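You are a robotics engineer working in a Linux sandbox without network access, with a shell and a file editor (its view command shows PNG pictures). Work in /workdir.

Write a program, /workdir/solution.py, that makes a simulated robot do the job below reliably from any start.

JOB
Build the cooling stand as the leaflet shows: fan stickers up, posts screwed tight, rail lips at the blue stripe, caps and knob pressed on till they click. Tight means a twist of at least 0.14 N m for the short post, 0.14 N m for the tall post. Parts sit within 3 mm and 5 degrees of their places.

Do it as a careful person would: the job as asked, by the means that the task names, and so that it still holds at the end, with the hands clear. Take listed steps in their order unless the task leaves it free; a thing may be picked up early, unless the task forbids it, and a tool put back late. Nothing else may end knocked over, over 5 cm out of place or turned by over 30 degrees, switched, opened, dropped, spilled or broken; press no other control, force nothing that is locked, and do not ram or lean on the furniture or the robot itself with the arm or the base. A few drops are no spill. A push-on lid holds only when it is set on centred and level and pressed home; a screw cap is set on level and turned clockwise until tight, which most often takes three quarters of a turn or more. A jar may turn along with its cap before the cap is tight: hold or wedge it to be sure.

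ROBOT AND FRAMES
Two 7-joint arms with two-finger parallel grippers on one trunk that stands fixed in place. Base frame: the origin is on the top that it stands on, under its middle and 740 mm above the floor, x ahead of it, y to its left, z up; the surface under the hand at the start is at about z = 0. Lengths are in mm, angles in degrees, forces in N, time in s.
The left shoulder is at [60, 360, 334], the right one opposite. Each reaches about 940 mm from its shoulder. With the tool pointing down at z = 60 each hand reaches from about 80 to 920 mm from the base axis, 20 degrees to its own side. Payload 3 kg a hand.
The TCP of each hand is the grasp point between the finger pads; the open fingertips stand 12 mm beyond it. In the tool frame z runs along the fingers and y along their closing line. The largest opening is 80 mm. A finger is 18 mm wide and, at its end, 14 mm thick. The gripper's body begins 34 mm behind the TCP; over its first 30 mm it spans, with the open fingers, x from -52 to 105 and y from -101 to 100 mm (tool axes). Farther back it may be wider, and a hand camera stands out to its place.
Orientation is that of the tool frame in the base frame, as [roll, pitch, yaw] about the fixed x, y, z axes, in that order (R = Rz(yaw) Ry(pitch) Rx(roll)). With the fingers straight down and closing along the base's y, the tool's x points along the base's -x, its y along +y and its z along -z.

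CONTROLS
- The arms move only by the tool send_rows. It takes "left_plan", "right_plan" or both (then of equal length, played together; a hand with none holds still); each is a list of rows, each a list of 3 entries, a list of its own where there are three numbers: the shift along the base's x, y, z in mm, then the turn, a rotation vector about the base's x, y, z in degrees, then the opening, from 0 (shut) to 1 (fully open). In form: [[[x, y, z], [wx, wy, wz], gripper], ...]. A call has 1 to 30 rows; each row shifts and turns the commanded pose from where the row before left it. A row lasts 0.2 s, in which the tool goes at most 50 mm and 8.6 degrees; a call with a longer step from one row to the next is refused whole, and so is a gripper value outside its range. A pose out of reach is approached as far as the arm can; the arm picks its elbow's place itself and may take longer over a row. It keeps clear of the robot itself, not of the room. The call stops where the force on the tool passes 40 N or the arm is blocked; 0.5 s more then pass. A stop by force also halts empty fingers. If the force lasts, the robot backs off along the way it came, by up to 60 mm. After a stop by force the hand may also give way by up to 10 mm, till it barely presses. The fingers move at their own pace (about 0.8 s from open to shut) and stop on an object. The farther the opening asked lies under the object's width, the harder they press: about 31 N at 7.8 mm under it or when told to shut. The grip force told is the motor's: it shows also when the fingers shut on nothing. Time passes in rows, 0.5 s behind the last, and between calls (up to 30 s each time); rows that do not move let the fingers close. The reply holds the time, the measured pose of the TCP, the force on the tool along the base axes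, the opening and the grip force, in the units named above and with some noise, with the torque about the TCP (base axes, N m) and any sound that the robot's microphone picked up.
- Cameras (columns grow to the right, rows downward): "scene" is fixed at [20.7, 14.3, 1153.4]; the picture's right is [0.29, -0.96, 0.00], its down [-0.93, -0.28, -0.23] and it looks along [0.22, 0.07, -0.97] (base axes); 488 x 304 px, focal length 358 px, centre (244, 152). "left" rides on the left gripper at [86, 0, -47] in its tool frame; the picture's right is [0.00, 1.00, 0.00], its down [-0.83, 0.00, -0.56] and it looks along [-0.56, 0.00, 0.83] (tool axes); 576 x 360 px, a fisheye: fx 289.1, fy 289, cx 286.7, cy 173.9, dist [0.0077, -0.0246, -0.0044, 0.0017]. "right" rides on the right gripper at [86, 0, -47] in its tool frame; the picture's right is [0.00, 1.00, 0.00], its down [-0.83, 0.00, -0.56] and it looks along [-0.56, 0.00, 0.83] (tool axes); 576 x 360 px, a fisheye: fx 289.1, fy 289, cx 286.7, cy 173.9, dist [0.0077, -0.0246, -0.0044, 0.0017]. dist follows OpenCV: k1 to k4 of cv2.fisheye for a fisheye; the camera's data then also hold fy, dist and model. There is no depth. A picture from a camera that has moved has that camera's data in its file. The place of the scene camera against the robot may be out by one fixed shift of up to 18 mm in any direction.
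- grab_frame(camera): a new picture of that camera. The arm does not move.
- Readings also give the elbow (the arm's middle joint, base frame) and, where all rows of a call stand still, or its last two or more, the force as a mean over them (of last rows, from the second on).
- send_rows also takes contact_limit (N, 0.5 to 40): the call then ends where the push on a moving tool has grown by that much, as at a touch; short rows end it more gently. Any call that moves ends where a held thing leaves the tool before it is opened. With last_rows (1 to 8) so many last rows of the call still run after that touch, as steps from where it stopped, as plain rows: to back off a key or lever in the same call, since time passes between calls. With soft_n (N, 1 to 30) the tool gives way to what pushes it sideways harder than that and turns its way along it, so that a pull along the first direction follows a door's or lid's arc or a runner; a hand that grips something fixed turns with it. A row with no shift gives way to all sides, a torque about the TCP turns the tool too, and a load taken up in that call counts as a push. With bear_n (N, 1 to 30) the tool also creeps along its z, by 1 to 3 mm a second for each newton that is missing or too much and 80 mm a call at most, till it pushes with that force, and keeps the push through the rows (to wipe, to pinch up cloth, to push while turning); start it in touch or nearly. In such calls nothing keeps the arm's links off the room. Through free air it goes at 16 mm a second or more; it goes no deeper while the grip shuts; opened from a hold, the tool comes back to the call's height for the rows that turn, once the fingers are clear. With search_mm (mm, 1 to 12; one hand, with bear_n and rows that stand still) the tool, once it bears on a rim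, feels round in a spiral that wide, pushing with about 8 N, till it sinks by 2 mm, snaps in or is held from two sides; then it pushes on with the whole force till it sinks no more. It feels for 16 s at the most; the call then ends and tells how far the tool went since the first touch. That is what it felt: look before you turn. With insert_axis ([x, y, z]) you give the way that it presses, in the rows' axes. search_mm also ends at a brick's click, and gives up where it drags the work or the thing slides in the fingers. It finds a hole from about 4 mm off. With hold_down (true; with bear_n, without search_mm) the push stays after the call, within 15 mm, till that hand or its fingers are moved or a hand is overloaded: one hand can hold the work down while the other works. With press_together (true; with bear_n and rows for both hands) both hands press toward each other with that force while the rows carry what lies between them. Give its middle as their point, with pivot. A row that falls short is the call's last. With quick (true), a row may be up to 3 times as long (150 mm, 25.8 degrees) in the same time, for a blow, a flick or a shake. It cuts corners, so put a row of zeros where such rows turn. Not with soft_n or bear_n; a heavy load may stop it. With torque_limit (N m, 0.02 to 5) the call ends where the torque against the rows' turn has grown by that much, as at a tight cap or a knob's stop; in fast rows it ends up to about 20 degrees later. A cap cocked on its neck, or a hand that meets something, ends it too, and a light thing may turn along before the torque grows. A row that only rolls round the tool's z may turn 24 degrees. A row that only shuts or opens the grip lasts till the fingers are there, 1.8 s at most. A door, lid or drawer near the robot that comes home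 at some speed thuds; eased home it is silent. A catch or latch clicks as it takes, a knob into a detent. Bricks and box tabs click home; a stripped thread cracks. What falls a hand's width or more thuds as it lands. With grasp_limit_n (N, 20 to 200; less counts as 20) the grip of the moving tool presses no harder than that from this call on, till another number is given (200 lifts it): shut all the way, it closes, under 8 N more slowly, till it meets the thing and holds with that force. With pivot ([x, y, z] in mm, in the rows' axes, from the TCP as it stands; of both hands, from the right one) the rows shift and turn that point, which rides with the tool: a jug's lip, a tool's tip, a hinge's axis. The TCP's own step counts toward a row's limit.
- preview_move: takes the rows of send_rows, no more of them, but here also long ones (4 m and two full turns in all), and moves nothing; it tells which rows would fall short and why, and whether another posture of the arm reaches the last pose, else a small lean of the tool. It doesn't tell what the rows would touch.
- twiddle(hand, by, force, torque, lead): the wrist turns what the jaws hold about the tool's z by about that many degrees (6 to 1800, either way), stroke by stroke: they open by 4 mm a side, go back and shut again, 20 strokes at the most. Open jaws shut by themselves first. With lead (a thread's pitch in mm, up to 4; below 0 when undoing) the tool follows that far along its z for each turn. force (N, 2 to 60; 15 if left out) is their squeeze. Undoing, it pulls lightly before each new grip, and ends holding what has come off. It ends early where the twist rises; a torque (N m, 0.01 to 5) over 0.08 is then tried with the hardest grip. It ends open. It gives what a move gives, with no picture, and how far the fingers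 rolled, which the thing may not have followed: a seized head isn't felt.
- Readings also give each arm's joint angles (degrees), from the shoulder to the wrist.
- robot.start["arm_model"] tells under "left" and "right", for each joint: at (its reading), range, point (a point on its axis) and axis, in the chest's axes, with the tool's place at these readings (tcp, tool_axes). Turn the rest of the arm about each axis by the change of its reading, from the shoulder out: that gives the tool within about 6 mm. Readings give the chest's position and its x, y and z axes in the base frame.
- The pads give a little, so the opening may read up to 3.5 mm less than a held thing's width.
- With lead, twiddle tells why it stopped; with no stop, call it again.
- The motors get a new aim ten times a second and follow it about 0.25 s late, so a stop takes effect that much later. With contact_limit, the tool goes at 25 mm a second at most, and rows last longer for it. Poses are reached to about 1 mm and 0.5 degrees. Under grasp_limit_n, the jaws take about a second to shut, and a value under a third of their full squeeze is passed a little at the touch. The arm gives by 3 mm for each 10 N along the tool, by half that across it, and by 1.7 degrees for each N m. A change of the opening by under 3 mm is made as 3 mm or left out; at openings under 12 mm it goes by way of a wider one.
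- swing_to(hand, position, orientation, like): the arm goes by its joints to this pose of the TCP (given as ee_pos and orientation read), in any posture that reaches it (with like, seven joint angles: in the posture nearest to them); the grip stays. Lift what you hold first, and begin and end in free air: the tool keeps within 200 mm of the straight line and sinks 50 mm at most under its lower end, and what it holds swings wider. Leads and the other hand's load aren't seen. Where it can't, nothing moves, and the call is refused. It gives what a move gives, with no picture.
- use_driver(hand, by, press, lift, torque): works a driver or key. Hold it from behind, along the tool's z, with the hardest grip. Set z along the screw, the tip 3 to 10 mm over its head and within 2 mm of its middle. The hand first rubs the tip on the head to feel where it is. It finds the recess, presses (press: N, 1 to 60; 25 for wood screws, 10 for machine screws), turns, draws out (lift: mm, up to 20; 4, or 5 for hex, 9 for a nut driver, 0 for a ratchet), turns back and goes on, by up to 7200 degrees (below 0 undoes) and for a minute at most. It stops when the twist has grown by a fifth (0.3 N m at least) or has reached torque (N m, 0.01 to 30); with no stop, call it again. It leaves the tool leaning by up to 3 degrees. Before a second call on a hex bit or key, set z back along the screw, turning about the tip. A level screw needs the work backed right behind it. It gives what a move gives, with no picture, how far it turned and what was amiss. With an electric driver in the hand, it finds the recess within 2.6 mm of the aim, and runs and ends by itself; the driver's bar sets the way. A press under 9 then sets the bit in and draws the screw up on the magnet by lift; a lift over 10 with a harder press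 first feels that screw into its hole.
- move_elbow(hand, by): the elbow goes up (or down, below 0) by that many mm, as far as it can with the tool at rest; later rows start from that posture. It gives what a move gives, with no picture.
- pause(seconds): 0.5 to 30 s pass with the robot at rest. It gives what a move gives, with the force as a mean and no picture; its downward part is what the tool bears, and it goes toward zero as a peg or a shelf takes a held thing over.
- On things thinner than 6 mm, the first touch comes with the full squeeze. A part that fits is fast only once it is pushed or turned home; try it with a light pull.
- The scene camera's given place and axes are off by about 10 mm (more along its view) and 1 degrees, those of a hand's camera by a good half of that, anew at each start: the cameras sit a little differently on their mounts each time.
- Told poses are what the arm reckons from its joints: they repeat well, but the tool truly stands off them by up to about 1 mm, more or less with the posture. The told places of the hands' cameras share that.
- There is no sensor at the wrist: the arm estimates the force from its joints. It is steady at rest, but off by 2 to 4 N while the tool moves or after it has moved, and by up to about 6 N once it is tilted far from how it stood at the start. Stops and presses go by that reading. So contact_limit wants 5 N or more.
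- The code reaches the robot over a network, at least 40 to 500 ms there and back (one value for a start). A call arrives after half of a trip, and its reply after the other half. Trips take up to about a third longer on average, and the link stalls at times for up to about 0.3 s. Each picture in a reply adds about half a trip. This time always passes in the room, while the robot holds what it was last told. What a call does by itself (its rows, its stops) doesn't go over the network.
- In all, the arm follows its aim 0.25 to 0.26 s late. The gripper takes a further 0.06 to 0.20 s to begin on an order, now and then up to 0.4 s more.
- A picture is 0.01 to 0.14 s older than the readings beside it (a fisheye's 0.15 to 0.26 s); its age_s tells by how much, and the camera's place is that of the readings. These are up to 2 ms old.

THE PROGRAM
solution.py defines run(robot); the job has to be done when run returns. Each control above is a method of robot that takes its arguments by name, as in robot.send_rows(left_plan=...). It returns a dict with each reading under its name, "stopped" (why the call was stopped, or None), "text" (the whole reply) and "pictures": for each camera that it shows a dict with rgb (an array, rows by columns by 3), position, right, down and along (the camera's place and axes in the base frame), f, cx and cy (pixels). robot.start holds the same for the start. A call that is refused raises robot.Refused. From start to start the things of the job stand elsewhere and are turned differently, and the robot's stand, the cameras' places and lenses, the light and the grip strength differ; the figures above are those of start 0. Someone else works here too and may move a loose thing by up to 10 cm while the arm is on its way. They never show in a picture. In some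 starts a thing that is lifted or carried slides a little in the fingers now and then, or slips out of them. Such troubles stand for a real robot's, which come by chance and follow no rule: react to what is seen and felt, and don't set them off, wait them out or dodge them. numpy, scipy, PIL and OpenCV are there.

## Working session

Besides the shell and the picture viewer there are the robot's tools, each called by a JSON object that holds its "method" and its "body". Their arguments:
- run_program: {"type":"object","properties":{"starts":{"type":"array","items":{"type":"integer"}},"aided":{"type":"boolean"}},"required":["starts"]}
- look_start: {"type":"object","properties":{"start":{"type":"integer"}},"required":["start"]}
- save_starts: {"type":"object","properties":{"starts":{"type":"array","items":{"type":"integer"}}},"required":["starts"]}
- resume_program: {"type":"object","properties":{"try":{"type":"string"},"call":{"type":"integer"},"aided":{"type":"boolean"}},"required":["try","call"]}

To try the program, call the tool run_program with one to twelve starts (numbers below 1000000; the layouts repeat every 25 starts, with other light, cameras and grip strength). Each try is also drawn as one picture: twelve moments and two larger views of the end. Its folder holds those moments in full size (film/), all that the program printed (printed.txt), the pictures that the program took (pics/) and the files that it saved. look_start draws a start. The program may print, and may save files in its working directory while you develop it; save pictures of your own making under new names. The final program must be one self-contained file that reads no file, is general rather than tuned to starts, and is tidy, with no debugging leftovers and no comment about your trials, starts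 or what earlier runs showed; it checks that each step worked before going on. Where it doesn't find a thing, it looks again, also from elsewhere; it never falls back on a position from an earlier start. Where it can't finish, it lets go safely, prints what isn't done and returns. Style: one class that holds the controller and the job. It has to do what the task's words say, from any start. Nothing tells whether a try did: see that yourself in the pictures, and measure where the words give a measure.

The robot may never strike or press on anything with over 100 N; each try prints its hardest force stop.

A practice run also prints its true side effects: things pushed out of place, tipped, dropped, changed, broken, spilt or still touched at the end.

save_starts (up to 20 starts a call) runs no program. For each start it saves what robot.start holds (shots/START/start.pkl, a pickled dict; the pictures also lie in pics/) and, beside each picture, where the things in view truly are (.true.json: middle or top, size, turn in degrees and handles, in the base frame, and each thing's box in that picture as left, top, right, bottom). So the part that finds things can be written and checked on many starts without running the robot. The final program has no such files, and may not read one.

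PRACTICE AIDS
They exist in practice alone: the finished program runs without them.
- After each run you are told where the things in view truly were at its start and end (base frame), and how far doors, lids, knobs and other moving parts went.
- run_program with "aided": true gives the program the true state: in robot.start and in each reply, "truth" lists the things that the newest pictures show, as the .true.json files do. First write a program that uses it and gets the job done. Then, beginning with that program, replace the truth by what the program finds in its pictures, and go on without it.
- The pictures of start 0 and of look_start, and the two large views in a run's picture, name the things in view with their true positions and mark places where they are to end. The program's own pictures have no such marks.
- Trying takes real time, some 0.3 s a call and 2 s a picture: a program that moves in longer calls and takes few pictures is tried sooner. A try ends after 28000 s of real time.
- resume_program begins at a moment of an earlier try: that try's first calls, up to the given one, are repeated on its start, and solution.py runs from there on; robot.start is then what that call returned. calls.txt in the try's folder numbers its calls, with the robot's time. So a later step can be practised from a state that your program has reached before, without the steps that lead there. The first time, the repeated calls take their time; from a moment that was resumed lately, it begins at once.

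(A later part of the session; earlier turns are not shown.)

```bash
cd /workdir && cat src/e_seeing.py src/f_planning.py
```

```text
    # ------------------------------------------------------------------------------------------ finding things

    def look(self, hand):
        """A picture from a hand's camera at rest, with the camera's pose and what stands in its way."""
        self.send(hand, STILL)
        picture = self.robot.grab_frame(camera=hand)['pictures'][hand]
        told = frame(picture['position'])
        told[:3, :3] = np.array([picture['right'], picture['down'], picture['along']]).T
        tool = told @ inv(self.lens.setdefault(hand, inv(self.pose(hand)) @ told))
        blockers = placed(finger_solids(self.opening(hand)), tool) + CAMERA_STAND + ARM_BASE['left'] + ARM_BASE['right']
        for arm in HANDS:
            points = arm_points(arm_frames(arm, self.joints(arm)))
            blockers += [rod(2 * r, z - r, z + r, x, y) for (x, y, z), r in zip(points, ARM_RADII) if z < told[2, 3]]
        blockers += placed([box(150, 206, -110, 12, 30)], self.pose(OTHER[hand]))
        view = Record(rgb=picture['rgb'].astype(np.float32), focal=np.array([picture['f'], picture['fy']]),
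                      centre=np.array([picture['cx'], picture['cy']]), dist=list(picture['dist']), told=told,
                      camera=told @ self.mount.get(hand, np.eye(4)), tool=tool, blockers=blockers)
        if hand not in self.tint:
            self.tint[hand] = table_tint(view)
        view.colours, view.gradients = colour_maps(view.rgb, self.tint[hand]), gradients(view.rgb)
        return view

    def look_at(self, hand, target, yaws, tilt, away):
        """A list with one picture of the target, or with none if the arm cannot get there."""
        return [self.look(hand)] if self.visit(hand, [viewpoint(target, yaw, tilt, away) for yaw in yaws]) else []

    def find_plate(self, views):
        """The plate is a grey slab with table round it and a blue stripe along one side."""
        colours, plate = top_view(views, PLATE_TOP), MODELS['plate']
        seated = [solid for seat in self.seats if seat.part for solid in placed(seat.part.model.solids, seat.pose)]

        def match(pose):
            inside = stencil(plate.solids, pose)
            rim = stencil(plate.solids, pose, 24) - stencil(plate.solids, pose, 6)
            stripe = stencil([box(200, 14, 0, 1, 0, -89)], pose)
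            return (mean_under(colours['green'], rim) + mean_under(colours['grey'] + colours['black'], inside)
                    + 0.5 * mean_under(colours['blue'], stripe))

        score, pose = best_places([frame(yaw=yaw) for yaw in range(0, 360, 4)], match, 1, 0)[0]
        if score < 1.3:
            raise Trouble('the plate was not found')
        return max((fit_pose(views, plate, way, (4, 4, 0, 0, 0, 1.5), blockers=placed(seated, way))
                    for way in (pose, pose @ frame(yaw=180))), key=lambda fit: fit.share).pose

    def calibrate(self, hand, views):
        """Works out how the hand's camera really sits on its mount, from pictures of the plate from several sides."""
        plate, spread = MODELS['plate'], np.array([10, 10, 0, 0, 0, 3, 6, 6, 8, 1, 1, 1.0])
        start, side = self.find_plate(views), 1 if hand == 'right' else -1
        self.place_plate(start)
        for yaw, tilt, away in ((0, 0, 230), (60, 25, 260), (120, 0, 230), (180, 0, 230), (-60, 0, 230)):
            views = views + self.look_at(hand, carry(start, (0, 0, PLATE_TOP)), side * yaw + np.array([0, -20, 20]),
                                         tilt, away)
        marks = []
        for view in views:
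            fit = fit_pose([view], plate, start, (12, 12, 6, 0.5, 0.5, 1.5))
            if fit.share > 0.45 and fit.count > 250:
                points = seen_edges(view, view.camera, plate, fit.pose, ())[::10, 0]
                marks.append((view, points, project(view, carry(inv(view.camera) @ fit.pose, points))))

        def scene(x, view):
            return altered(view.told, x[6:]), altered(start, x[:6])

        def misses(x):
            return np.concatenate([(project(view, carry(np.linalg.solve(*scene(x * spread, view)), points))
                                    - pixels).ravel() for view, points, pixels in marks] + [x])

        rough = least_squares(misses, 0 * spread, loss='cauchy', f_scale=2).x * spread
        fit = fit_edges(views, plate, lambda x, view: scene(rough + x, view), spread, reaches=(5, 4, 3, 2, 2))
        if fit.share < 0.55 or fit.doubt[6:9].max() > 1:
            raise Trouble(f'the {hand} camera could not be calibrated')
        self.mount[hand] = altered(np.eye(4), (rough + fit.x)[6:])
        for view in views:
            view.camera = view.told @ self.mount[hand]
        return views

    def place_plate(self, pose):
        """Notes where the plate is; what is seated on it goes with it."""
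        self.plate = pose
        for seat in self.seats:
            if seat.part:
                seat.part.pose = pose @ seat.end

    def find_furniture(self, views):
        """The leaflet's front edge, and the wall just beyond the table's right edge."""
        green = top_view(views, 0)['green']

        def match(pose):
            front, sheet = stencil([box(420, 24, 0, 1, 0, -14)], pose), stencil([box(420, 40, 0, 1, 0, 22)], pose)
            sides = stencil([box(26, 30, 0, 1, x, 10) for x in (-226, 226)], pose)
            return (mean_under(green, front) + mean_under(green, sides)) / 2 - mean_under(green, sheet)

        score, pose = best_places([frame(yaw=yaw) for yaw in range(-134, -45, 2)], match, 1, 0)[0]
        if score > 0.6:
            self.leaflet = pose
        table = MAP_CORNER[1] + MAP_STEP * np.flatnonzero(green[130:260].mean(0) > 0.6)
        self.edges = min(table[0], -540), max(table[-1], 540)

    def floor_under(self, spot):
        """The height of whatever a loose part would lie on there."""
        solids = self.things([part for part in self.parts if not part.seated])
        return max([0.0] + [pose[2, 3] + half[2] for pose, half, is_round in solids if half[0] > 14
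                            and distance([(pose, half, is_round)], np.array([[*spot[:2], pose[2, 3]]]))[0] < 0])

    def guesses(self, kind, colours, count):
        """Poses in which a part of this kind would explain a patch of colour that no known part explains."""
        model = MODELS[kind]
        known = [solid for part in self.parts if set(part.model.colours) & set(model.colours)
                 for solid in placed(part.model.solids, part.pose)]
        known += placed([box(440, 400, 0, 1, 0, 200)], self.leaflet) if self.leaflet is not None else []
        known += placed(MODELS['plate'].solids, self.plate) if 'grey' in model.colours else []
        table = box(820, self.edges[1] - self.edges[0], 0, 1, 340, np.mean(self.edges))
        colour = sum(colours[name] for name in model.colours) * cover([table]) * (1 - cover(known, 3))

        def match(pose):
            rim = stencil(model.solids, pose, 8) - stencil(model.solids, pose, 2)
            return mean_under(colour, stencil(model.solids, pose)) - mean_under(colour + colours['black'] / 4, rim)

        for poses in resting_poses(kind):
            for score, pose in best_places(poses, match, count, model.size.min() + 4):
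                centre = middle(model, pose)
                for floor in {self.floor_under(centre), 12 * (kind == 'guard')} if score > 0.2 else ():
                    yield resting(model, pose, floor)
                    if len(model.solids) > 1 and not (model.round and upright(pose)):
                        yield resting(model, altered(pose, (0, 0, 0, 0, 0, 180), frame(centre)), floor)

    def missing(self, kind):
        return sum(seat.kind == kind for seat in self.seats) - sum(part.kind == kind for part in self.parts)

    def find_parts(self, views):
        """Finds the parts that are not known, large ones first, so that small ones are not seen in them."""
        colours = top_view(views, 12)
        for kind in ('lipped rail', 'plain rail', 'fan', 'guard', 'tall post', 'short post', 'knob', 'cap'):
            model, wanted = MODELS[kind], self.missing(kind)
            fits = []
            for pose in self.guesses(kind, colours, wanted + 2) if wanted else ():
                near = sorted((view for view in views if in_sight(view, carry(pose, model.body))[1].mean() > 0.3),
                              key=lambda view: norm((view.camera - pose)[:3, 3]))[:4]
                fits.append(fit_pose(near, model, pose, planar(model, pose, 3), blockers=self.things()))
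            for fit in sorted(fits, key=lambda fit: -fit.score):
                others = [solid for part in self.parts for solid in placed(part.model.solids, part.pose)]
                if wanted and fit.score > 0.25 and distance(others, carry(fit.pose, model.body)).min() > 0:
                    self.parts.append(Record(kind=kind, model=model, pose=fit.pose, seated=False))
                    wanted -= 1
        raised_guards = [part.pose[:3, 3] for part in self.parts if part.kind == 'guard' and 6 < part.pose[2, 3] < 18]
        if len(raised_guards) > 1 and not self.clutter:
            one, other = max(itertools.combinations(raised_guards, 2), key=lambda pair: norm(pair[0] - pair[1]))
            self.clutter = placed([box(norm(one - other) + 110, 34, -12, 0)], frame((one + other) / 2, heading(one - other)))

    def survey(self):
        """Looks over the whole table with both hands and finds the plate, the furniture and the loose parts."""
        views, shift = [], SURVEY_SHIFTS[self.surveys % len(SURVEY_SHIFTS)]
        self.surveys += 1
        for hand in HANDS:
            self.grip(hand, 80)
            own = [view for spot in SURVEY[hand] for view in self.look_at(hand, (*np.add(spot, shift), 0), [0], 34, 420)]
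            views += own if hand in self.mount else self.calibrate(hand, own)
        self.place_plate(self.find_plate(views))
        self.find_furniture(views)
        self.find_parts(views)
        self.surveyed = True

    def look_round(self, spot):
        """Close pictures of a spot from above and from several sides."""
        views, sides = [], [(0, 34, 250), (0, -5, 220), (100, 0, 220), (180, 0, 220), (-100, 0, 220)]
        target = (*spot[:2], self.floor_under(spot) + 10)
        for hand in sorted(HANDS, key=lambda hand: self.pose(hand)[2, 3]):
            if len(views) < 4:
                self.grip(hand, 80)
                for side in list(sides):
                    yaw, tilt, away = side
                    own = self.look_at(hand, target, yaw + np.array([0, -30, 30]), tilt, away)
                    views, sides = views + own, [other for other in sides if not own or other != side]
        return views

    def seek(self, lost):
        """Looks closely for a part round the spot where it was last seen."""
        self.find_parts(self.look_round(lost.spot))

    # ------------------------------------------------------------------------------------------ choosing moves

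    def stance(self, hand, part, pose, grip, lift=HOVER):
        """The cost of coming straight down to a grip on the part at a pose, and the postures above it and at it."""
        tool, width = pose @ grip, round(span(part.model, grip))
        key = (hand, id(part), width, lift, (np.round(tool, 1) + 0).tobytes())
        if key not in self.stances:
            shape = np.vstack([HAND_BODY, finger_points(min(width + 2 * FINGER_ROOM, 80))])
            points = np.array([carry(backed(tool, height), shape[:, :3]) for height in (0, 15, 35, lift)])
            gap = self.hand_gap(hand, points, shape[:, 3], parked(OTHER[hand], tool[:3, 3]), [part]).min()
            shunned = any(hand == other and max(map(norm, difference(bad, tool))) < 17 for other, bad in self.shunned)
            self.stances[key] = np.inf, None
            if gap > 0.3 and (points[0, :, 2] > np.minimum(shape[:, 3], 14)).all() and not shunned:
                cost, track = self.reach(hand, [backed(tool, lift), tool])
                self.stances[key] = cost + (max(8 - gap, 0) / 3) ** 2, track
        return self.stances[key]

    def takes(self, part, pose, tilts, offsets=(0,)):
        """The ways to take hold of the part at a pose, easiest first; tilts are pairs for taking and setting down."""
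        options = []
        for (before, after), hand, offset in itertools.product(tilts, HANDS, offsets):
            for grip in grips(part.model, pose, before, after):
                grip = nudged(grip, (offset, 0, 0))
                cost, track = self.stance(hand, part, pose, grip)
                if cost < np.inf:
                    options.append(Record(part=part, hand=hand, grip=grip, tilts=(before, after), cost=cost, start=track[0]))
        return sorted(options, key=lambda option: option.cost)

    def move_of(self, take, cost, track, end=None, rest=None, push=None):
        """A take that leads to an end pose on the plate or to a pose on the table, maybe by way of a push."""
        cost += take.cost + (norm(track[0] - take.start) / 40 if cost < np.inf else 0)
        return Record(**{**vars(take), 'cost': cost, 'track': track, 'end': end, 'rest': rest, 'push': push})

    def seat_stance(self, part, seat, hand, grip, end):
        """The stance for seating the part at an end pose. A post needs room for a stroke as well."""
        cost, track = self.stance(hand, part, end, grip, seat.lift)
        if seat.screwed and cost < np.inf:
            room = [self.stance(hand, part, end @ frame(yaw=-angle), grip, seat.lift)[0] for angle in STROKE]
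            cost += np.sum(np.cumsum(np.array(room) > 12) > 0) if room[1] < np.inf else np.inf
        return cost, track

    def seat_grip(self, part, seat):
        """The easiest grip on the part in its seat, with the least tilts of the hand that will do."""
        end = self.plate @ seat.pose
        for tilts in TILTS:
            options = [Record(cost=self.seat_stance(part, seat, hand, grip, end)[0], hand=hand, grip=grip, tilts=tilts)
                       for tilt in tilts for grip in grips(part.model, end, tilt, tilt) for hand in HANDS]
            options = [option for option in options if option.cost < 20]
            if options:
                return min(options, key=lambda option: option.cost)
        self.shunned = []
        raise Trouble(f'no hand reaches the place of the {seat.kind}')

    def to_seat(self, takes, seat):
        """The easiest move that brings the part to the seat with one of the takes, or None."""
        best = Record(cost=np.inf)
        for take in takes:
            for angle in take.part.model.turns if take.cost < best.cost else ():
                end = seat.pose @ frame(yaw=angle)
                move = self.move_of(take, *self.seat_stance(take.part, seat, take.hand, take.grip, self.plate @ end), end)
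                best = min(best, move, key=lambda option: option.cost)
        return best if best.cost < np.inf else None

    def free_spots(self, part, toward):
        """Spots on the table for setting a part down: roomy, easy to reach and on the way toward a place."""
        here = middle(part.model, part.pose)[:2]
        grid = np.array([here] + list(itertools.product(range(170, 620, 30), range(-510, 511, 30))))
        points = np.c_[grid, np.full(len(grid), 10)]
        room = distance(self.things([part]) + self.fixtures(), points)
        cost = (norm(grid - here, axis=1) + norm(grid - toward[:2], axis=1) + 3 * np.maximum(110 - room, 0)
                + 4 * np.maximum(230 - distance(BASE_COLUMNS, points), 0))
        spots = []
        for i in np.argsort(cost):
            if room[i] > 35 and all(norm(grid[i] - spot) > 70 for spot in spots + self.taken_spots):
                spots.append(grid[i])
        return spots[:14]

    def to_table(self, part, takes, toward, helps=None):
        """The easiest move with one of the takes that sets the part down in a pose that helps, or None."""
        takes = list({(take.hand, take.tilts): take for take in takes[::-1]}.values())
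        around = self.things([part]) + self.room()
        for spot in self.free_spots(part, toward) if takes else ():
            moves = []
            for take, yaw in itertools.product(takes, range(0, 360, 30)):
                rest = resting(part.model, tool_frame((*spot, 0), yaw, take.tilts[1]) @ inv(take.grip))
                if distance(around, carry(rest, part.model.edges[::5, 0])).min() > 20:
                    stance = self.stance(take.hand, part, release_pose(rest, take.grip), take.grip)
                    moves.append(self.move_of(take, *stance, rest=rest))
            for move in sorted(moves, key=lambda move: move.cost)[:12]:
                if move.cost < 40 and (helps is None or helps(settled(part.model, move.rest))):
                    return move
        return None

    def pushes(self, part):
        """Straight and free ways over the table that bring the part to where it is easy to take, easiest first."""
        around, centre, pushes = self.things([part]) + self.fixtures(), middle(part.model, part.pose), []
        for yaw, length in itertools.product(facings(part.model, part.pose), (60, 100, 140)):
            way = frame((*centre[:2], 0), yaw)
            back, shift = carry(inv(way) @ part.pose, part.model.hull)[:, 0].min(), length * way[:3, 0]
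            free = distance(around, swept(part.model, part.pose, shift)[1:]).min() > 5
            takes = self.takes(part, nudged(part.pose, shift), pairs_of(EASY_TILTS)) if free else []
            if takes:
                cost = min(take.cost + abs(take.tilts[0]) / 10 for take in takes) + length / 50
                pushes += [Record(part=part, behind=way @ frame((back - lead, 0, 0)), lead=lead * way[:3, 0], cost=cost + lead / 20,
                                  shift=shift + lead * way[:3, 0]) for lead in (6, 26)]
        return sorted(pushes, key=lambda push: push.cost)

    def to_push(self, pushes, rail):
        """The easiest move that makes one of the pushes with the lower end of a rail and puts the rail back, or None."""
        best, takes = Record(cost=30), self.takes(rail, rail.pose, pairs_of(EASY_TILTS))
        for push, rake in itertools.product(pushes if takes else (), RAKES):
            if push.cost + 5 > best.cost:
                break
            pose = push.behind @ rake
            gap = min(self.fixed_gap(swept(rail.model, pose, shift), 0, [push.part, rail]).min()
                      for shift in (push.shift, (0, 0, HOVER)))
            extra = push.cost + (max(12 - gap, 0) / 3) ** 2
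            for take in takes if gap > 2.5 and extra + 5 < best.cost else ():
                stances = [self.stance(take.hand, rail, nudged(pose, share * push.shift), take.grip) for share in (0, 0.5, 1)]
                move = self.move_of(take, extra + max(cost for cost, _ in stances), stances[0][1], rest=rail.pose,
                                    push=Record(**vars(push), pose=pose))
                best = min(best, move, key=lambda option: option.cost)
        return best if best.cost < 30 else None

    def moves(self, seat):
        """Moves that bring a part nearer to the seat, best first: straight there, turned over, or to a better spot."""
        def stands(part, pose):
            return upright(settled(part.model, pose))

        def direct(part, pose):
            return stands(part, pose) and self.to_seat(self.takes(part, pose, pairs_of(tilts)), seat)

        there, level = (self.plate @ seat.pose)[:3, 3], list(map(pairs_of, TILTS))
        loose = [part for part in self.parts if not part.seated]
        parts = sorted((part for part in loose if part.kind == seat.kind),
                       key=lambda part: (not stands(part, part.pose), norm(part.pose[:3, 3] - there)))
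        tilts = self.seat_grip(parts[0], seat).tilts
        for part in parts:
            yield direct(part, part.pose)
        for part in parts:
            def ready(pose):
                return direct(part, pose) if upright(pose) else self.to_table(part, self.takes(part, pose, FLIPS), there)

            flips = [] if stands(part, part.pose) else [(FLIPS, ready), (FLIPS, None)]
            for pairs, helps in flips + [(pairs, ready) for pairs in level]:
                yield self.to_table(part, self.takes(part, part.pose, pairs), there, helps)
        for part, offset in itertools.product(parts, (30, 60, 100) if 'rail' in seat.kind else ()):
            yield self.to_table(part, self.takes(part, part.pose, level[0], (-offset, offset)), there,
                                lambda pose: self.takes(part, pose, level[0]))
        for part, pairs in itertools.product(parts, level):
            yield self.to_table(part, self.takes(part, part.pose, pairs), there,
                                lambda pose: norm((pose - part.pose)[:3, 3]) > 100)
        for part in parts:
            pushes = self.pushes(part)
            for rail in loose:
                yield 'rail' in rail.kind and upright(rail.pose) and rail is not part and self.to_push(pushes, rail)
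        for part in parts:
            near = [other for other in loose if other is not part and apart(part, other.model, other.pose) < 150]
            near.sort(key=lambda other: (not self.frees(part, other), apart(part, other.model, other.pose)))
            for other, pairs in itertools.product(near, level):
                yield self.to_table(other, self.takes(other, other.pose, pairs), other.pose[:3, 3],
                                    lambda pose: apart(part, other.model, pose) > 160)

    def frees(self, part, other):
        """Whether the part could be taken if another one were not there."""
        parts, self.parts, self.stances = self.parts, [kept for kept in self.parts if kept is not other], {}
        free = any(self.takes(part, part.pose, pairs_of(tilts)) for tilts in TILTS)
        self.parts, self.stances = parts, {}
        return free

    def next_move(self, seat):
        self.stances = {}
        move = next(filter(None, self.moves(seat)), None)
        if move is None:
            self.shunned, self.taken_spots = [], []
            self.lose(next(part for part in self.parts if part.kind == seat.kind and not part.seated), 'cannot be taken')
        return move

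    def onward(self, hand, seat):
        """Another move for the part in a hand, when the last one has failed, or None."""
        self.stances, part = {}, self.held[hand]
        part.failures += 1
        take = Record(**{**vars(part.move), 'cost': 0, 'start': self.joints(hand)})
        move = seat and take.rest is None and part.failures < 3 and self.to_seat([take], seat)
        for after in take.tilts[::-1] if part.failures < 8 else ():
            take.tilts = take.tilts[0], after
            move = move or self.to_table(part, [take], self.pose(hand)[:3, 3])
        return move or None
```

```bash
cd /workdir && cat src/g_handling.py src/h_job.py; cat dev/dbg.py
```

```text
    # ------------------------------------------------------------------------------------------ handling parts

    def come_over(self, hand, tool, lift=HOVER, later=()):
        """Travels to the posture from which the hand comes straight down to a pose."""
        track = self.reach(hand, [backed(tool, lift), tool])[1]
        try:
            if track is None:
                raise Trouble(f'the {hand} hand does not reach its place')
            self.travel(hand, track, later)
            if not self.allows(hand, self.rows_to(hand, tool, 10)):
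                raise Trouble(f'the {hand} hand cannot come down')
        except Trouble:
            self.shunned.append((hand, tool))
            raise
        self.free_air[hand] = self.pose(hand)[2, 3]

    def reach_round(self, hand, tool):
        """Comes down to a pose with the fingers round a part. Tells whether nothing was in the way."""
        self.glide(hand, backed(tool, self.pose(hand)[2, 3] - tool[2, 3]))
        return self.lower(hand, backed(tool, 3), 4) < 2 and self.lower(hand, tool, 1.5) < 2

    def shut_on(self, hand, part, grip):
        self.grip(hand, 0)
        if abs(self.opening(hand) + 1 - span(part.model, grip)) > 3:
            self.lose(part, 'is not between the fingers')

    def pick_up(self, move):
        hand, part, grip = move.hand, move.part, move.grip
        self.grip(hand, span(part.model, grip) + 2 * FINGER_ROOM)
        self.come_over(hand, part.pose @ grip, later=move.track)
        fit = fit_pose([self.look(hand)], part.model, part.pose, planar(part.model, part.pose, 3),
                       blockers=self.things([part]))
        if fit.score < 0.25:
            self.lose(part, 'is no longer where it was')
        part.pose = fit.pose
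        if not self.reach_round(hand, part.pose @ grip):
            self.shunned.append((hand, part.pose @ grip))
            self.lose(part, 'could not be reached round')
        self.shut_on(hand, part, grip)
        part.grasp, part.width = inv(self.pose(hand)) @ part.pose, self.opening(hand)
        part.grasp[1, 3] = inv(grip)[1, 3]
        self.held[hand], part.move, part.failures = part, move, 0
        self.rise(hand)

    def find_in_hand(self, hand, view):
        """Measures how the held part sits in the fingers, for it may have slid. Tells whether it was seen there."""
        part, fits = self.held[hand], []
        for slide in (0, 5, 10):
            pose = raised(view.tool @ part.grasp, -slide)
            pivot = nudged(view.tool, middle(part.model, pose) - view.tool[:3, 3])
            fits.append(fit_pose([view], part.model, pose, (2.5, 0.5, 2.5, 0.4, 3, 0.4), pivot))
            if fits[0].share > 0.75:
                break
        fit = max(fits, key=lambda fit: fit.share)
        if fit.share > 0.5:
            part.grasp = inv(view.tool) @ fit.pose
        return fit.share > 0.5

    def find_seat(self, seat, view, load=()):
        """Finds the plate afresh in a close picture, and gives its pose as it appears round the seat."""
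        pivot = frame(carry(self.plate, (*seat.pose[:2, 3], PLATE_TOP)))
        others = [solid for part in self.parts if part.seated for solid in placed(part.model.solids, part.pose)]
        fit = fit_pose([view], MODELS['plate'], self.plate, (2, 2, 0.7, 0.05, 0.05, 0.6), pivot, others + list(load))
        if fit.share < 0.45:
            self.surveyed = False
            raise Trouble('the plate is no longer where it was')
        self.place_plate(frame((*fit.pose[:2, 3], 0), heading(fit.pose[:, 0])))
        return fit.pose

    def let_go(self, hand):
        """Opens the fingers a little and draws the hand up."""
        self.held[hand] = None
        if not self.jaws[hand]:
            self.grip(hand, self.opening(hand) + 1 + 2 * FINGER_ROOM)
        self.rise(hand)

    def set_down(self, move):
        """Sets the held part down on the table. How it came to rest has to be seen afterwards."""
        hand, part = move.hand, move.part
        self.come_over(hand, release_pose(move.rest, move.grip) @ move.grip)
        seen = self.find_in_hand(hand, self.look(hand))
        tool = release_pose(move.rest, inv(part.grasp)) @ inv(part.grasp)
        self.glide(hand, raised(tool, self.pose(hand)[2, 3] - tool[2, 3]))
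        above = self.lower(hand, raised(tool, 6), 4 if seen else 2) + 6
        if (above if above > 8 else self.lower(hand, raised(tool, -0.7), 1.2)) > (5 if seen else 25):
            self.taken_spots.append(move.rest[:2, 3])
            raise Trouble(f'something is in the way of setting the {part.kind} down')
        part.pose = settled(part.model, move.rest)
        self.forget(part)
        self.let_go(hand)

    def rake(self, move):
        """Slides a part over the table with the held rail, and puts the rail back."""
        hand, rail, push = move.hand, move.part, move.push
        self.come_over(hand, push.pose @ move.grip)
        self.shunned.append((hand, push.pose @ move.grip))
        if not self.find_in_hand(hand, self.look(hand)):
            raise Trouble(f'the {rail.kind} is out of place in the fingers')
        tool = push.pose @ inv(rail.grasp)
        if not self.reach_round(hand, tool):
            raise Trouble(f'the {rail.kind} does not get behind the {push.part.kind}')
        self.lower(hand, nudged(tool, push.shift), 4)
        push.part.pose = nudged(push.part.pose, (self.pose(hand) - tool)[:3, 3] - push.lead)
        self.glide(hand, nudged(self.pose(hand), -push.shift / 12))
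        self.rise(hand)
        self.set_down(move)
        self.forget(push.part)

    def thread_on(self, move, seat):
        """Lowers the held part onto its pins, stud or pegs."""
        hand, part = move.hand, move.part
        self.come_over(hand, self.plate @ move.end @ move.grip, seat.lift)
        view = self.look(hand)
        if not self.find_in_hand(hand, view):
            raise Trouble(f'the {part.kind} is out of place in the fingers')
        home = self.find_seat(seat, view, placed(part.model.solids, view.tool @ part.grasp)) @ move.end @ inv(part.grasp)
        self.glide(hand, raised(home, seat.lift))
        if self.lower(hand, raised(home, seat.depth + 2.5), 4) > 3:
            raise Trouble(f'the {part.kind} met something over its place')
        self.glide(hand, raised(home, seat.depth + 2), 3)
        self.clicked = False
        if self.lower(hand, raised(home, -1), 1.3) - 1 > seat.proud:
            self.send(hand, STILL * 10, bear_n=28 if seat.pressed else 10, search_mm=4, insert_axis=DOWN)
            below = raised(self.pose(hand), home[2, 3] - 1 - self.pose(hand)[2, 3])
            if not self.clicked and self.lower(hand, below, 1.3) - 1 > seat.proud:
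                raise Trouble(f'the {part.kind} would not go onto its place')
        self.occupy(seat, part, move.end)

    def occupy(self, seat, part, end):
        part.pose, part.seated, seat.part, seat.end = self.plate @ end, True, part, end
        seat.done = not seat.pressed and not seat.screwed

    def check_seat(self, hand, seat, proud):
        """Looks whether the part sits in its seat, no higher than given."""
        view, part = self.look(hand), seat.part
        pose = self.find_seat(seat, view) @ inv(self.plate) @ part.pose
        fit = fit_pose([view], part.model, pose, (1, 1, 2, 0.5, 0.5, 0.5), blockers=self.things([part]))
        if fit.share < 0.35 or norm(fit.x[:2]) > 3 or fit.x[2] > proud:
            self.lose(part, 'is not in its place')

    def seat_part(self, move, seat):
        """Puts the held part in its seat; presses a cap or the knob home, and starts a post on its thread."""
        hand, part = move.hand, move.part
        self.thread_on(move, seat)
        if seat.pressed:
            seat.done = self.press(hand)
        if seat.screwed:
            axis = frame((self.pose(hand) @ part.grasp)[:3, 3])
            self.stroke(hand, axis, self.turning_room(hand, part, axis, -1, 60))
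        self.let_go(hand)
        self.check_seat(hand, seat, seat.proud + 1)

    def press(self, hand):
        """Presses straight down till a click is heard."""
        for force in (24, 30):
            if not self.clicked:
                self.send(hand, STILL * 8, bear_n=force, insert_axis=DOWN)
        return self.clicked

    def press_home(self, seat):
        """Presses a cap or the knob with the shut fingertips."""
        part, take = seat.part, self.seat_grip(seat.part, seat)
        grip = raised(take.grip, part.model.size[2] + 12 - take.grip[2, 3])
        self.grip(take.hand, 0)
        self.come_over(take.hand, self.plate @ seat.pose @ grip)
        tool = self.find_seat(seat, self.look(take.hand)) @ seat.pose @ grip
        self.clicked = False
        self.lower(take.hand, raised(tool, 14), 4)
        self.lower(take.hand, raised(tool, -2), 1.3)
        seat.done = self.press(take.hand)
        self.rise(take.hand)
        self.check_seat(take.hand, seat, seat.proud)

    def turning_room(self, hand, part, axis, side, most):
        """How far the hand can turn round a post's axis, in one direction."""
        tool, joints, angle = self.pose(hand), self.joints(hand), 0
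        shape = np.vstack([HAND_BODY, finger_points(part.model.size[0] + 2 * FINGER_ROOM)])
        while angle < most:
            pose = altered(tool, (0, 0, 0, 0, 0, side * (angle + 15)), axis)
            options = postures(hand, pose, self.limits)
            if not len(options):
                break
            nearest = options[norm(options - joints, axis=1).argmin()]
            gap = self.hand_gap(hand, carry(pose, shape[:, :3])[None], shape[:, 3], self.joints(OTHER[hand]), [part])
            if norm(nearest - joints) > 45 or gap[0] < 1 or self.strain(hand, nearest[None])[0] > 14:
                break
            joints, angle = nearest, angle + 15
        while angle and not self.allows(hand, self.rows_round(hand, axis, side * angle)):
            angle -= 15
        return angle

    def rows_round(self, hand, axis, angle, goal=None):
        """Rows that turn the hand round an axis, and that end at a goal if one is given."""
        poses = [altered(self.pose(hand), (0, 0, 0, 0, 0, part), axis)
                 for part in np.linspace(0, angle, int(np.ceil(abs(angle) / 7.5)) + 1)]
        poses += [] if goal is None else [goal]
        return [difference(*pair) for pair in zip(poses, poses[1:])] + STILL

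    def stroke(self, hand, axis, angle):
        """Turns the post in the fingers clockwise, opens them, and gives the twist that it bore at the end."""
        if not self.send(hand, self.rows_round(hand, axis, -angle), torque_limit=0.25):
            self.send(hand, self.rows_round(hand, axis, -4))
        loaded, self.held[hand] = self.now[hand + '_torque'][2], None
        self.grip(hand, self.opening(hand) + 1 + 2 * FINGER_ROOM)
        return loaded - self.now[hand + '_torque'][2]

    def screw_tight(self, seat):
        """Turns a post that stands on its stud, stroke by stroke, till several in a row have met the twist asked."""
        part, take = seat.part, self.seat_grip(seat.part, seat)
        hand, grip = take.hand, raised(take.grip, 2)
        self.grip(hand, part.model.size[0] + 2 * FINGER_ROOM)
        self.come_over(hand, self.plate @ seat.pose @ grip, seat.lift)
        axis = self.find_seat(seat, self.look(hand)) @ seat.pose
        if not self.reach_round(hand, axis @ grip):
            self.lose(part, 'could not be reached round')
        ahead = self.turning_room(hand, part, axis, -1, 120)
        behind = self.turning_room(hand, part, axis, 1, 120 - ahead)
        if ahead + behind < 15:
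            self.shunned.append((hand, axis @ grip))
            raise Trouble(f'there is no room to turn the {part.kind}')
        start, twists, turned = altered(axis, (0, 0, 0, 0, 0, behind)) @ grip, [0.0] * 8, 0
        while not seat.done and turned < 2400 and len(twists) < 150:
            back = difference(self.pose(hand), start)[1][2]
            self.send(hand, self.rows_round(hand, axis, back, start))
            self.shut_on(hand, part, grip)
            twists.append(self.stroke(hand, axis, ahead + behind))
            turned += back
            seat.done = (min(twists[-3:]) > TIGHT and np.mean(twists[-3:]) > TIGHT + 0.04) or np.mean(twists[-8:]) > TIGHT
        self.let_go(hand)
        self.check_seat(hand, seat, 2)

    # ------------------------------------------------------------------------------------------ the job

    def holder(self):
        return next((hand for hand in HANDS if self.held[hand]), None)

    def deliver(self, move, seat):
        if move.push:
            self.rake(move)
        elif move.rest is None:
            self.seat_part(move, seat)
        else:
            self.set_down(move)

    def put_down(self, hand):
        """Lowers the held part onto whatever is below it, and lets go."""
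        part, pose = self.held[hand], self.pose(hand)
        self.free_air[hand] = pose[2, 3]
        self.lower(hand, raised(pose, headroom(tilt_of(pose)) - pose[2, 3]), 3)
        part.pose = self.pose(hand) @ part.grasp
        self.forget(part)
        self.let_go(hand)

    def advance(self, seat):
        """Does the one thing that is needed next for a seat."""
        hand = self.holder()
        if hand:
            move = self.onward(hand, seat if self.surveyed else None)
            return self.deliver(move, seat) if move else self.put_down(hand)
        if self.lost and self.surveyed:
            return self.seek(self.lost.pop(0))
        if not self.surveyed or not (seat.part or any(part.kind == seat.kind and not part.seated for part in self.parts)):
            return self.survey()
        if seat.part:
            return self.screw_tight(seat) if seat.screwed else self.press_home(seat)
        move = self.next_move(seat)
        self.pick_up(move)
        self.deliver(move, seat)

    def back_off(self):
        """After a trouble, lifts what is held and not yet seated, and lets go of anything else."""
        for hand in HANDS:
            if self.held[hand] and not self.held[hand].seated:
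                self.rise(hand)
            else:
                self.let_go(hand)

    def attempt(self, action, *arguments):
        """Tells whether an action went without trouble."""
        try:
            action(*arguments)
        except (Trouble, self.robot.Refused) as trouble:
            print(trouble)
            return False
        return True

    def build(self):
        """Works through the seats in the leaflet's order, and at the end takes the hands clear."""
        for seat in self.seats:
            self.shunned = []
            for _ in range(STEPS):
                if not seat.done and not self.attempt(self.advance, seat):
                    self.attempt(self.back_off) or self.attempt(self.back_off)
            if not seat.done:
                break
        if self.holder():
            self.attempt(self.put_down, self.holder())
        for hand in HANDS:
            self.attempt(self.follow, hand, parked(hand, np.array([600, 0])))
        left = [seat.kind for seat in self.seats if not seat.done]
        print('Not done: ' + ', '.join(left) if left else 'The stand is built.')


def run(robot):
    StandBuilder(robot).build()


import pickle, time, traceback, sys
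np.set_printoptions(suppress=True,precision=1,linewidth=190)
LOG=open('debug.log','w')
def log(*a): print(*a,file=LOG,flush=True)
class Logger:
    def __init__(s,robot): s.robot=robot; s.start=robot.start; s.Refused=robot.Refused; s.n=0; s.last=None
    def __getattr__(s,name):
        def call(**k):
            s.n+=1; d={a:(b if not a.endswith('plan') else (len(b),np.sum([x[0] for x in b],0).round(1).tolist(),np.sum([x[1] for x in b],0).round(1).tolist(),round(b[-1][2],2))) for a,b in k.items()}
            d={a:np.round(b).astype(int).tolist() if isinstance(b,list) else b for a,b in d.items()}
            head=f"  #{s.n} {name} {' '.join(f'{a[:6]}={b}' for a,b in d.items())}"
            try: r=getattr(s.robot,name)(**k)
            except s.Refused as e: log(head,'REFUSED',e); raise
            h=k.get('hand') or ('left' if 'left_plan' in k else 'right')
            if name=='grab_frame': s.last=r
            if h+'_ee_pos' in r:
                extra=[l for l in r['text'].split('\n') if not l.startswith(('stops so far','hardest press','left_','right_','chest','t:','left joints','right joints','head'))]
                log(head,f"-> t{r['t']} {r[h+'_ee_pos']} {r[h+'_orientation']} F{r[h+'_contact_force']} T{r[h+'_torque'][2]} w{r[h+'_gripper_width']} g{r[h+'_grip_force']} q{np.round(r[h+'_joint angles']).astype(int).tolist()} {' | '.join(extra)}")
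            else: log(head, r['text'][:300] if 'fall short' in r.get('text','') else '')
            return r
        return call
_fit=fit_pose
KIND={id(m):k for k,m in MODELS.items()}
FITS=[]; VIEWS=[]; SEEKS=[]
def fit_pose(views,model,pose,spread,pivot=None,blockers=()):
    f=_fit(views,model,pose,spread,pivot,blockers); who=sys._getframe(1).f_code.co_name
    if who in ('pick_up','find_in_hand','find_seat','check_seat'):
        log(f' fit {who} {KIND[id(model)]} v{views[0].n} x{f.x} d{f.doubt[:3]} share {f.share:.2f} n{f.count} fill {f.filled:.2f}')
        FITS.append((who,[v.n for v in views],KIND[id(model)],pose,spread,pivot,list(blockers),f.pose))
    return f
def brief(p): return (p.kind,middle(p.model,p.pose).round().astype(int).tolist(),p.pose[2,:3].round(2).tolist() if p.pose[2,2]<.999 else 'up')+(('SEATED',) if p.seated else ())
class Dbg(StandBuilder):
    def look(s,hand):
        v=super().look(hand); v.n=len(VIEWS); v.hand=hand; v.truth=s.robot.last.get('truth'); log(f' view {v.n}')
        d={k:x for k,x in vars(v).items() if k not in ('colours','gradients')}; d['rgb']=cv2.imencode('.png',d['rgb'].astype(np.uint8))[1]; VIEWS.append(d)
        return v
    def state(s): return dict(plate=s.plate,leaflet=s.leaflet,edges=s.edges,clutter=list(s.clutter),parts=[(p.kind,p.pose,p.seated) for p in s.parts],seats=[next((i for i,p in enumerate(s.parts) if p is t.part),None) for t in s.seats])
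    def survey(s):
        old=list(s.parts); rec=dict(s.state(),kind=None,first=len(VIEWS),call=s.robot.n); super().survey(); SEEKS.append(dict(rec,last=len(VIEWS),found=s.state()))
        log(f'SURVEY #{s.robot.n} plate',s.plate[:2,3],round(heading(s.plate[:,0]),1),[brief(p) for p in s.parts if not any(p is o for o in old)] if old else f'{len(s.parts)} parts, leaflet {s.leaflet is not None}')
    def seek(s,lost):
        old=list(s.parts); rec=dict(s.state(),kind=lost.kind,spot=lost.spot,first=len(VIEWS),call=s.robot.n); t0=time.process_time(); super().seek(lost); SEEKS.append(dict(rec,last=len(VIEWS),found=s.state()))
        log(f'SEEK {len(SEEKS)-1} #{s.robot.n} v{rec["first"]}-{len(VIEWS)-1} {time.process_time()-t0:.0f}s',lost.kind,lost.spot.round(),[brief(p) for p in s.parts if not any(p is o for o in old)])
    def show(s,tag,m,seat):
        if m and m.push: log(f'{tag} #{s.robot.n} PUSH {m.push.part.kind} at',middle(m.push.part.model,m.push.part.pose).round(),'by',m.push.shift.round(),m.hand[0],f'cost {m.cost:.0f} tilt {tilt_of(m.push.pose@m.grip):.0f} with',m.part and m.part.kind)
        elif m: log(f'{tag} #{s.robot.n} {m.part.kind} at',middle(m.part.model,m.part.pose).round(),m.hand[0],f'cost {m.cost:.0f} tilts {m.tilts}','seat' if m.rest is None else 'table',seat.pose[:3,3] if m.rest is None else m.rest[:3,3].round())
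        return m
    def next_move(s,seat): return s.show('MOVE',super().next_move(seat),seat)
    def onward(s,h,seat): return s.show('ONWARD',super().onward(h,seat),seat)
    def stroke(s,h,axis,angle):
        t=super().stroke(h,axis,angle); log(f' stroke {angle} twist {t:.2f}'); return t
    def attempt(s,action,*a):
        try: action(*a); return True
        except (Trouble,s.robot.Refused) as e: log(f'TROUBLE #{s.robot.n} v{len(VIEWS)-1}',e)
        except Exception as e: log(f'TROUBLE BUG #{s.robot.n}',traceback.format_exc())
        return False
    def finish(s,t0):
        log('END',s.now['t'],f'{time.time()-t0:.0f}s real {time.process_time():.0f}s cpu',s.robot.n,'calls','left:',[t.kind for t in s.seats if not t.done])
        pickle.dump(dict(views=VIEWS,fits=FITS,seeks=SEEKS,tint=s.tint,mount=s.mount,start={k:v for k,v in s.robot.start.items() if k!='pictures'}),open('dump.pkl','wb'))
BUILDER=Dbg
def run(robot):
    s=BUILDER(Logger(robot)); t0=time.time()
    try: s.build()
    finally: s.finish(t0)
```

```bash
cd /workdir && cat dev/drops.py dev/rec.py dev/rec2.py; cat dev/exp_drop.py
```

```text
from dump import *
IDS={1:range(1,6),13:range(1,8),14:range(1,6),22:range(2,9),16:(1,2,3,5,6),23:(1,2,3),4:range(1,7),8:range(2,7),9:(1,3,4,5,7),17:range(2,10)}
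CASES=[(f'019_start{s}',i) for s in IDS for i in IDS[s]]
_c={}
def case(run,i):
    if run not in _c: _c.clear(); _c[run]=load(run)
    return _c[run],_c[run]['seeks'][i]
if __name__=='__main__':
    rows=[]
    for run,i in CASES:
        D,S=case(run,i); T=S['truth']
        if not T: print('no truth',run,i,S['kind'],S['how'],S['spot']); continue
        c=np.array(T['centre']); l=carry(inv(S['plate']),c)
        rows.append(f"{S['kind']:11s} {run[9:]}:{i} {S['how'][0]:5s} moved {norm(c[:2]-S['spot'][:2]):4.0f} plate({l[0]:4.0f},{l[1]:4.0f}) tilt {T['tilt']} z{[int(z) for z in T['foot_top_z']]} v{S['last']-S['first']}")
    rows.sort(); print('\n'.join(rows))
from drops import *
def rays(view):
    """Points 1 mm from the camera, seen through every second pixel."""
    bent = (np.moveaxis(np.indices(view.rgb.shape[:2])[::-1, ::2, ::2], 0, -1) + 0.5 - view.centre) / view.focal
    radius, angles = norm(bent, axis=-1, keepdims=True), np.linspace(0, 1.3, 60)
    angle = np.interp(radius, angles * np.polyval([*view.dist[::-1], 1], angles ** 2), angles)
    return carry(view.camera, np.dstack([bent / radius * np.sin(angle), np.cos(angle)]))

def morph(image, how, size):
    return cv2.morphologyEx(image, how, cv2.getStructuringElement(cv2.MORPH_ELLIPSE, (size, size)))

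def likeness(view, model, table, on_plate):
    """How much each pixel looks like the part: by the grid of a guard, by darkness on the plate, else by colour."""
    if model is MODELS['guard']:
        light = blurred(view.rgb.min(2), 0.6)
        high, low = morph(light, cv2.MORPH_CLOSE, 9), morph(light, cv2.MORPH_OPEN, 9)
        grid = morph((high - low) / (high + 0.5 * np.exp(table[2])), cv2.MORPH_CLOSE, 3)
        return ramp(morph(grid, cv2.MORPH_OPEN, 15), 0.06, 0.2)
    colours, light, weight = dict(view.colours), tints(view.rgb, 0.9)[..., 2], on_plate + 1e-4
    for _ in range(3):
        shade = light - blurred(light * weight, 30) / blurred(weight, 30)
        weight = on_plate * (shade > -0.12) + 1e-4
    colours['black'] = np.where(on_plate > 0.5, ramp(shade, -0.15, -0.4) * (1 - colours['blue']) * (1 - colours['red']), colours['black'])
    return np.minimum(sum(colours[name] for name in model.colours), 1)

def evidence(b, view, model, table):
    """Layers of likeness, of whether it is not explained by a known thing, and of the distance to known things"""
    alike = [solid for part in b.parts if set(part.model.colours) & set(model.colours) for solid in placed(part.model.solids, part.pose)]
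    alike += placed(LEAFLET_BULK[:1], b.leaflet) + view.blockers
    marks = [box(204, 12, 23, 24.2, 0, -89)] if 'blue' in model.colours else [rod(44, 23, 24.2, x) for x in FAN_X] if 'blue' not in model.colours and 'red' not in model.colours else []
    alike += placed(marks, b.plate)
    solids = alike + placed(MODELS['plate'].solids, b.plate) + b.things()
    depth, first = [], []
    for rows in np.array_split(rays(view), 12):
        hits = entries(solids, view.camera[:3, 3], rows, 0.5)
        depth.append(hits.min(-1)); first.append(np.where(np.isfinite(depth[-1]), hits.argmin(-1), len(solids)))
    depth, first = (np.vstack(x).repeat(2, 0).repeat(2, 1) for x in (depth, first))
    on_plate = np.float32(first == len(alike))
    fresh = morph(np.float32(first >= len(alike)), cv2.MORPH_ERODE, 3)
    return np.dstack([likeness(view, model, table, on_plate), fresh, np.minimum(depth, 2000)]).astype(np.float32)

def build(D,S):
    b=StandBuilder.__new__(StandBuilder); b.held=dict.fromkeys(HANDS); b.plate,b.leaflet,b.edges=S['plate'],S['leaflet'],S['edges']; b.clutter=list(S['clutter']); b.tint=D['tint']
    b.parts=[Record(kind=k,model=MODELS[k],pose=P,seated=st) for k,P,st in S['parts']]; b.seats=seats()
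    return b,[view(D,i) for i in range(S['first'],S['last'])]
if __name__=='__main__':
    ims=[]
    for a in sys.argv[1:]:
        s,i,k=map(int,a.split(':')); D,S=case(f'019_start{s}',i); b,V=build(D,S); v=V[k]; t0=time.time(); e=evidence(b,v,MODELS[S['kind']],D['tint'][v.hand]); print(round(time.time()-t0,1),end=' ')
        f=lambda im: cv2.resize(im,None,fx=.52,fy=.52,interpolation=cv2.INTER_AREA)
        m=np.uint8(np.dstack([(1-e[...,1])*.6,e[...,0],e[...,0]*e[...,1]])*255)[::-1,::-1].copy()
        ims+=[f(overlay(v,text=f'{s}:{i} {S["kind"]}')),f(m)]
    cv2.imwrite('/workdir/m.png',grid(ims,6))
from rec import *
VOXEL=3.0
MARKS=[box(204, 12, 23, 24.2, 0, -89)] + [rod(44, 23, 24.2, x) for x in FAN_X]
def evidence(b, view, model, table):
    solids = placed(MODELS['plate'].solids + MARKS, b.plate) + b.things() + placed(LEAFLET_BULK[:1], b.leaflet) + view.blockers
    hits = np.vstack([entries(solids, view.camera[:3, 3], rows, 0.5).astype(np.float32) for rows in np.array_split(rays(view), 12)])
    depth, on_plate = (x.repeat(2, 0).repeat(2, 1).astype(np.float32) for x in (hits.min(-1), (hits.argmin(-1) == 0) & (hits[..., 0] < np.inf)))
    fresh = cv2.erode(np.maximum(on_plate, depth == np.inf), None)
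    return np.dstack([likeness(view, model, table, on_plate) * (0.6 + 0.4 * fresh), np.minimum(depth, 2000)]).astype(np.float32)

def occupancy(views, layers, corner, size):
    grid = np.zeros(size, np.float32)
    for level in range(size[2]):
        points = corner + VOXEL * np.dstack([*np.indices(size[:2]), np.full(size[:2], level)])
        total, count = 0, 0
        for view, layer in zip(views, layers):
            local = carry(inv(view.camera), points)
            pixels = project(view, local)
            like, depth = np.moveaxis(sample(layer, pixels), -1, 0)
            seen = in_picture(view, pixels) & (norm(local, axis=-1) < depth + 2)
            total, count = total + seen * like, count + seen
        grid[..., level] = (total / (count + 0.5)) ** 2
    return grid

CUBE=[nudged(np.eye(4),(0,0,0),v) for v in Rotation.create_group('O').as_rotvec(degrees=True)]
def search(model, grid, corner, count=3):
    chance, centre = np.random.default_rng(0), middle(model, np.eye(4))
    probes = chance.uniform(model.hull.min(0) - 9, model.hull.max(0) + 9, (8000, 3))
    depth = distance(model.solids, probes)
    probes = np.vstack([probes[depth < 0][:80], probes[(depth > 4) & (depth < 9)][:60]]) - centre
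    weights = np.r_[np.full(80, 1 / 80), np.full(60, -0.5 / 60)]
    def rate(spots, turns):
        cells = (probes @ turns.as_matrix().transpose(0, 2, 1) + spots[:, None] - corner) / VOXEL
        return map_coordinates(grid, cells.T, order=1).T @ weights
    cells = np.argsort(grid, axis=None)[-3000:]
    odds = grid.ravel()[cells].astype(float) ** 3 + 1e-9
    spots = corner + VOXEL * np.array(np.unravel_index(chance.choice(cells, 20000, p=odds / odds.sum()), grid.shape)).T
    turns = Rotation.random(len(spots), random_state=0)
    best = np.argsort(-rate(spots, turns))[:200]
    spots, turns = spots[best], turns[best]
    scores = rate(spots, turns)
    for width in np.geomspace(8, 0.8, 200):
        size = width * chance.uniform(0, 1, (len(spots), 1))
        shift = chance.normal(0, 1, spots.shape) * size * np.maximum(model.size / 50, 1)
        spin = chance.normal(0, 1, spots.shape) * size / (np.maximum(np.roll(model.size, 1), np.roll(model.size, 2)) / 2)
        tried = spots + turns.apply(shift), turns * Rotation.from_rotvec(spin)
        rates = rate(*tried); better = rates > scores
        scores = np.maximum(scores, rates); spots = np.where(better[:, None], tried[0], spots); turns = Rotation.from_quat(np.where(better[:, None], tried[1].as_quat(), turns.as_quat()))
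    out = []
    for i in np.argsort(-scores):
        pose = nudged(np.eye(4), spots[i], turns[i].as_rotvec(degrees=True)) @ frame(-centre)
        if len(out) < count and scores[i] > 0.5 * scores.max() and all(distance(placed(model.solids, o), carry(pose, model.hull)).max() > 6 for _, o in out):
            out.append((scores[i], pose))
    return out, lambda P: rate(middle(model,P)[None], Rotation.from_matrix(P[None,:3,:3]))[0]
from scipy.ndimage import map_coordinates
def prep(run,i):
    import os
    D,S=case(run,i); b,V=build(D,S); m=MODELS[S['kind']]; f=f'/tmp/occ_{run}_{i}.npy'
    corner=np.array([*(S['spot'][:2]-270),1.5])
    if not os.path.exists(f): np.save(f,occupancy(V,[evidence(b,v,m,D['tint'][v.hand]) for v in V],corner,(180,180,40)))
    return D,S,b,V,m,np.load(f),corner
def tile(V,m,P,text,bl=()):
    c=middle(m,P); V=sorted(V,key=lambda v:-in_sight(v,carry(P,m.body))[1].mean()-.01*(v is V[1]))
    size=int(np.clip(m.size.max()*2.6,50,360)); return cv2.resize(around(V[0],c,size,360/size if size<300 else 1,[(m,P,bl)],text=text),(220,220),interpolation=cv2.INTER_AREA)
if __name__=='__main__':
    ims=[]; k=int(sys.argv[1])
    for run,i in CASES[k::2]:
        t0=time.time(); D,S,b,V,m,g,corner=prep(run,i); t1=time.time(); out,_=search(m,g,corner); T=S['truth']
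        print(f"{run[9:]}:{i} {S['kind']} {t1-t0:.0f}+{time.time()-t1:.0f}s",T and (T['tilt'],),' | '.join(f"{s:.2f} t{np.degrees(np.arccos(abs(P[2,2]))):.0f} "+(f"e{norm(middle(m,P)-T['centre']):.0f}" if T else f"z{middle(m,P)[2]:.0f}") for s,P in out),flush=True)
        ims.append(tile(V,m,out[0][1],f'{run[9:]}:{i} {out[0][0]:.2f}'))
    cv2.imwrite(f'/workdir/m{k}.png',grid(ims,7))

class Dropper(Dbg):
    def build(s):
        rng=np.random.default_rng(int(abs(s.now['left_ee_pos'][0]*10+s.now['right_ee_pos'][1]*1000)))
        s.survey(); mode=rng.integers(3); log('MODE',mode)
        if mode==0: order=[(0,0),(1,1),(2,1),(3,0),(3,1),(3,1),(17,1),(18,1),(12,1)]
        elif mode==1: order=[(0,0),(1,0),(2,0),(3,1),(4,1),(5,1),(13,1),(15,1),(18,1),(12,1)]
        else: order=[(i,0) for i in range(6)]+[(6,0)]+[(i,1) for i in (7,8,9,10,12,14,16,17)]
        for i,drop in order:
            seat=s.seats[i]
            for k in range(4):
                if drop:
                    if s.attempt(s.drop,seat,rng): break
                    s.attempt(s.back_off)
                    if s.holder(): s.attempt(s.put_down,s.holder())
                    if s.lost: s.seek(s.lost.pop()); break
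                elif not seat.done and not s.attempt(s.advance,seat): s.attempt(s.back_off)
    def drop(s,seat,rng):
        s.stances={}
        takes=[t for p in s.parts if p.kind==seat.kind and not p.seated for t in s.takes(p,p.pose,[(0,0)])]
        if not takes: return
        t=min(takes,key=lambda t:t.cost); h,part=t.hand,t.part; t.track=(); t.rest=None; s.pick_up(t)
        for k in range(60):
            how=rng.choice(['plate','edge','seat','table'],p=[.25,.2,.2,.35]); tilt=0; z=rng.uniform(95,125)+(30 if 'post' in part.kind else 0); speed=rng.uniform(0,25)
            if how=='plate': xy=carry(s.plate,(rng.uniform(-150,150),rng.uniform(-95,95),0))[:2]
            if how=='edge': xy=carry(s.plate,(rng.uniform(-150,150),rng.choice([-1,1])*rng.uniform(88,112),0))[:2]
            if how=='seat': xy=(s.plate@seat.pose)[:2,3]+rng.normal(0,8,2); speed=rng.uniform(0,5)
            if how=='table': xy=np.array([rng.uniform(200,430),rng.uniform(-450,450)]); tilt=rng.choice([-60,-45,60,75,90,100]); z=rng.uniform(110,140)
            if how=='table' and distance(s.things(),np.array([[*xy,5]]))[0]<50: continue
            yaw=rng.uniform(0,360); P=tool_frame((*xy,z),yaw,tilt)
            if 'rail' in part.kind and how=='table': P=nudged(tool_frame((*xy,z+20),yaw,0),(0,0,0),turn('z',yaw)[:,0]*rng.choice([-1,1])*rng.uniform(35,60))
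            if s.visit(h,[P]): break
        a=rng.uniform(0,6.28); v=[speed*np.cos(a),speed*np.sin(a),0]; w=s.opening(h)
        s.held[h]=None; part.pose=s.pose(h)@part.grasp
        s.note(s.robot.send_rows(**{h+'_plan':[[(-2*np.array(v)).tolist(),[0,0,0],0]]+[[[0,0,0],[0,0,0],0]] if speed<24 else [[[0,0,0],[0,0,0],0]]}))
        s.jaws[h]=min((w+12)/80,1); s.note(s.robot.send_rows(**{h+'_plan':[[v,[0,0,0],0]]+[[v,[0,0,0],s.jaws[h]]]*3}))
        s.robot.pause(seconds=2); s.forget(part); lost=s.lost.pop()
        rec=dict(s.state(),kind=lost.kind,spot=lost.spot,first=len(VIEWS),call=s.robot.n,how=(str(how),float(tilt),float(speed))); views=s.look_round(lost.spot); SEEKS.append(dict(rec,last=len(VIEWS)))
        name={'fan':'small fan','guard':'fan guard','cap':'pin cap','knob':'speed knob'}.get(part.kind,part.kind)
        known=[middle(p.model,p.pose) for p in s.parts if p.kind==part.kind]+[c for k,c in s.dropped if k==part.kind]
        T=[t for v in views for t in v.truth or [] if t['name']==name and all(norm(np.array(t['centre'])-c)>9 for c in known)]
        T=min(T,key=lambda t:norm(t['centre']-lost.spot)) if T else None; SEEKS[-1]['truth']=T
        log('DROP',len(SEEKS)-1,part.kind,how,f'tilt {tilt} v{speed*5:.0f}',lost.spot.round(),len(views),'views ->',T and (T['centre'],T['tilt'],T['foot_top_z']))
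        if T:
            s.dropped.append((part.kind,np.array(T['centre'])))
            s.clutter=s.clutter+(placed([box(T['size'][0],T['size'][1],*T['foot_top_z'])],frame((*T['centre'][:2],0),T['yaw'])) if 'rail' in part.kind else [rod(max(T['size'])*1.2,*T['foot_top_z'],*T['centre'][:2])])
    dropped=[]
    def missing(s,kind): return super().missing(kind)-sum(k==kind for k,c in s.dropped)
BUILDER=Dropper
```

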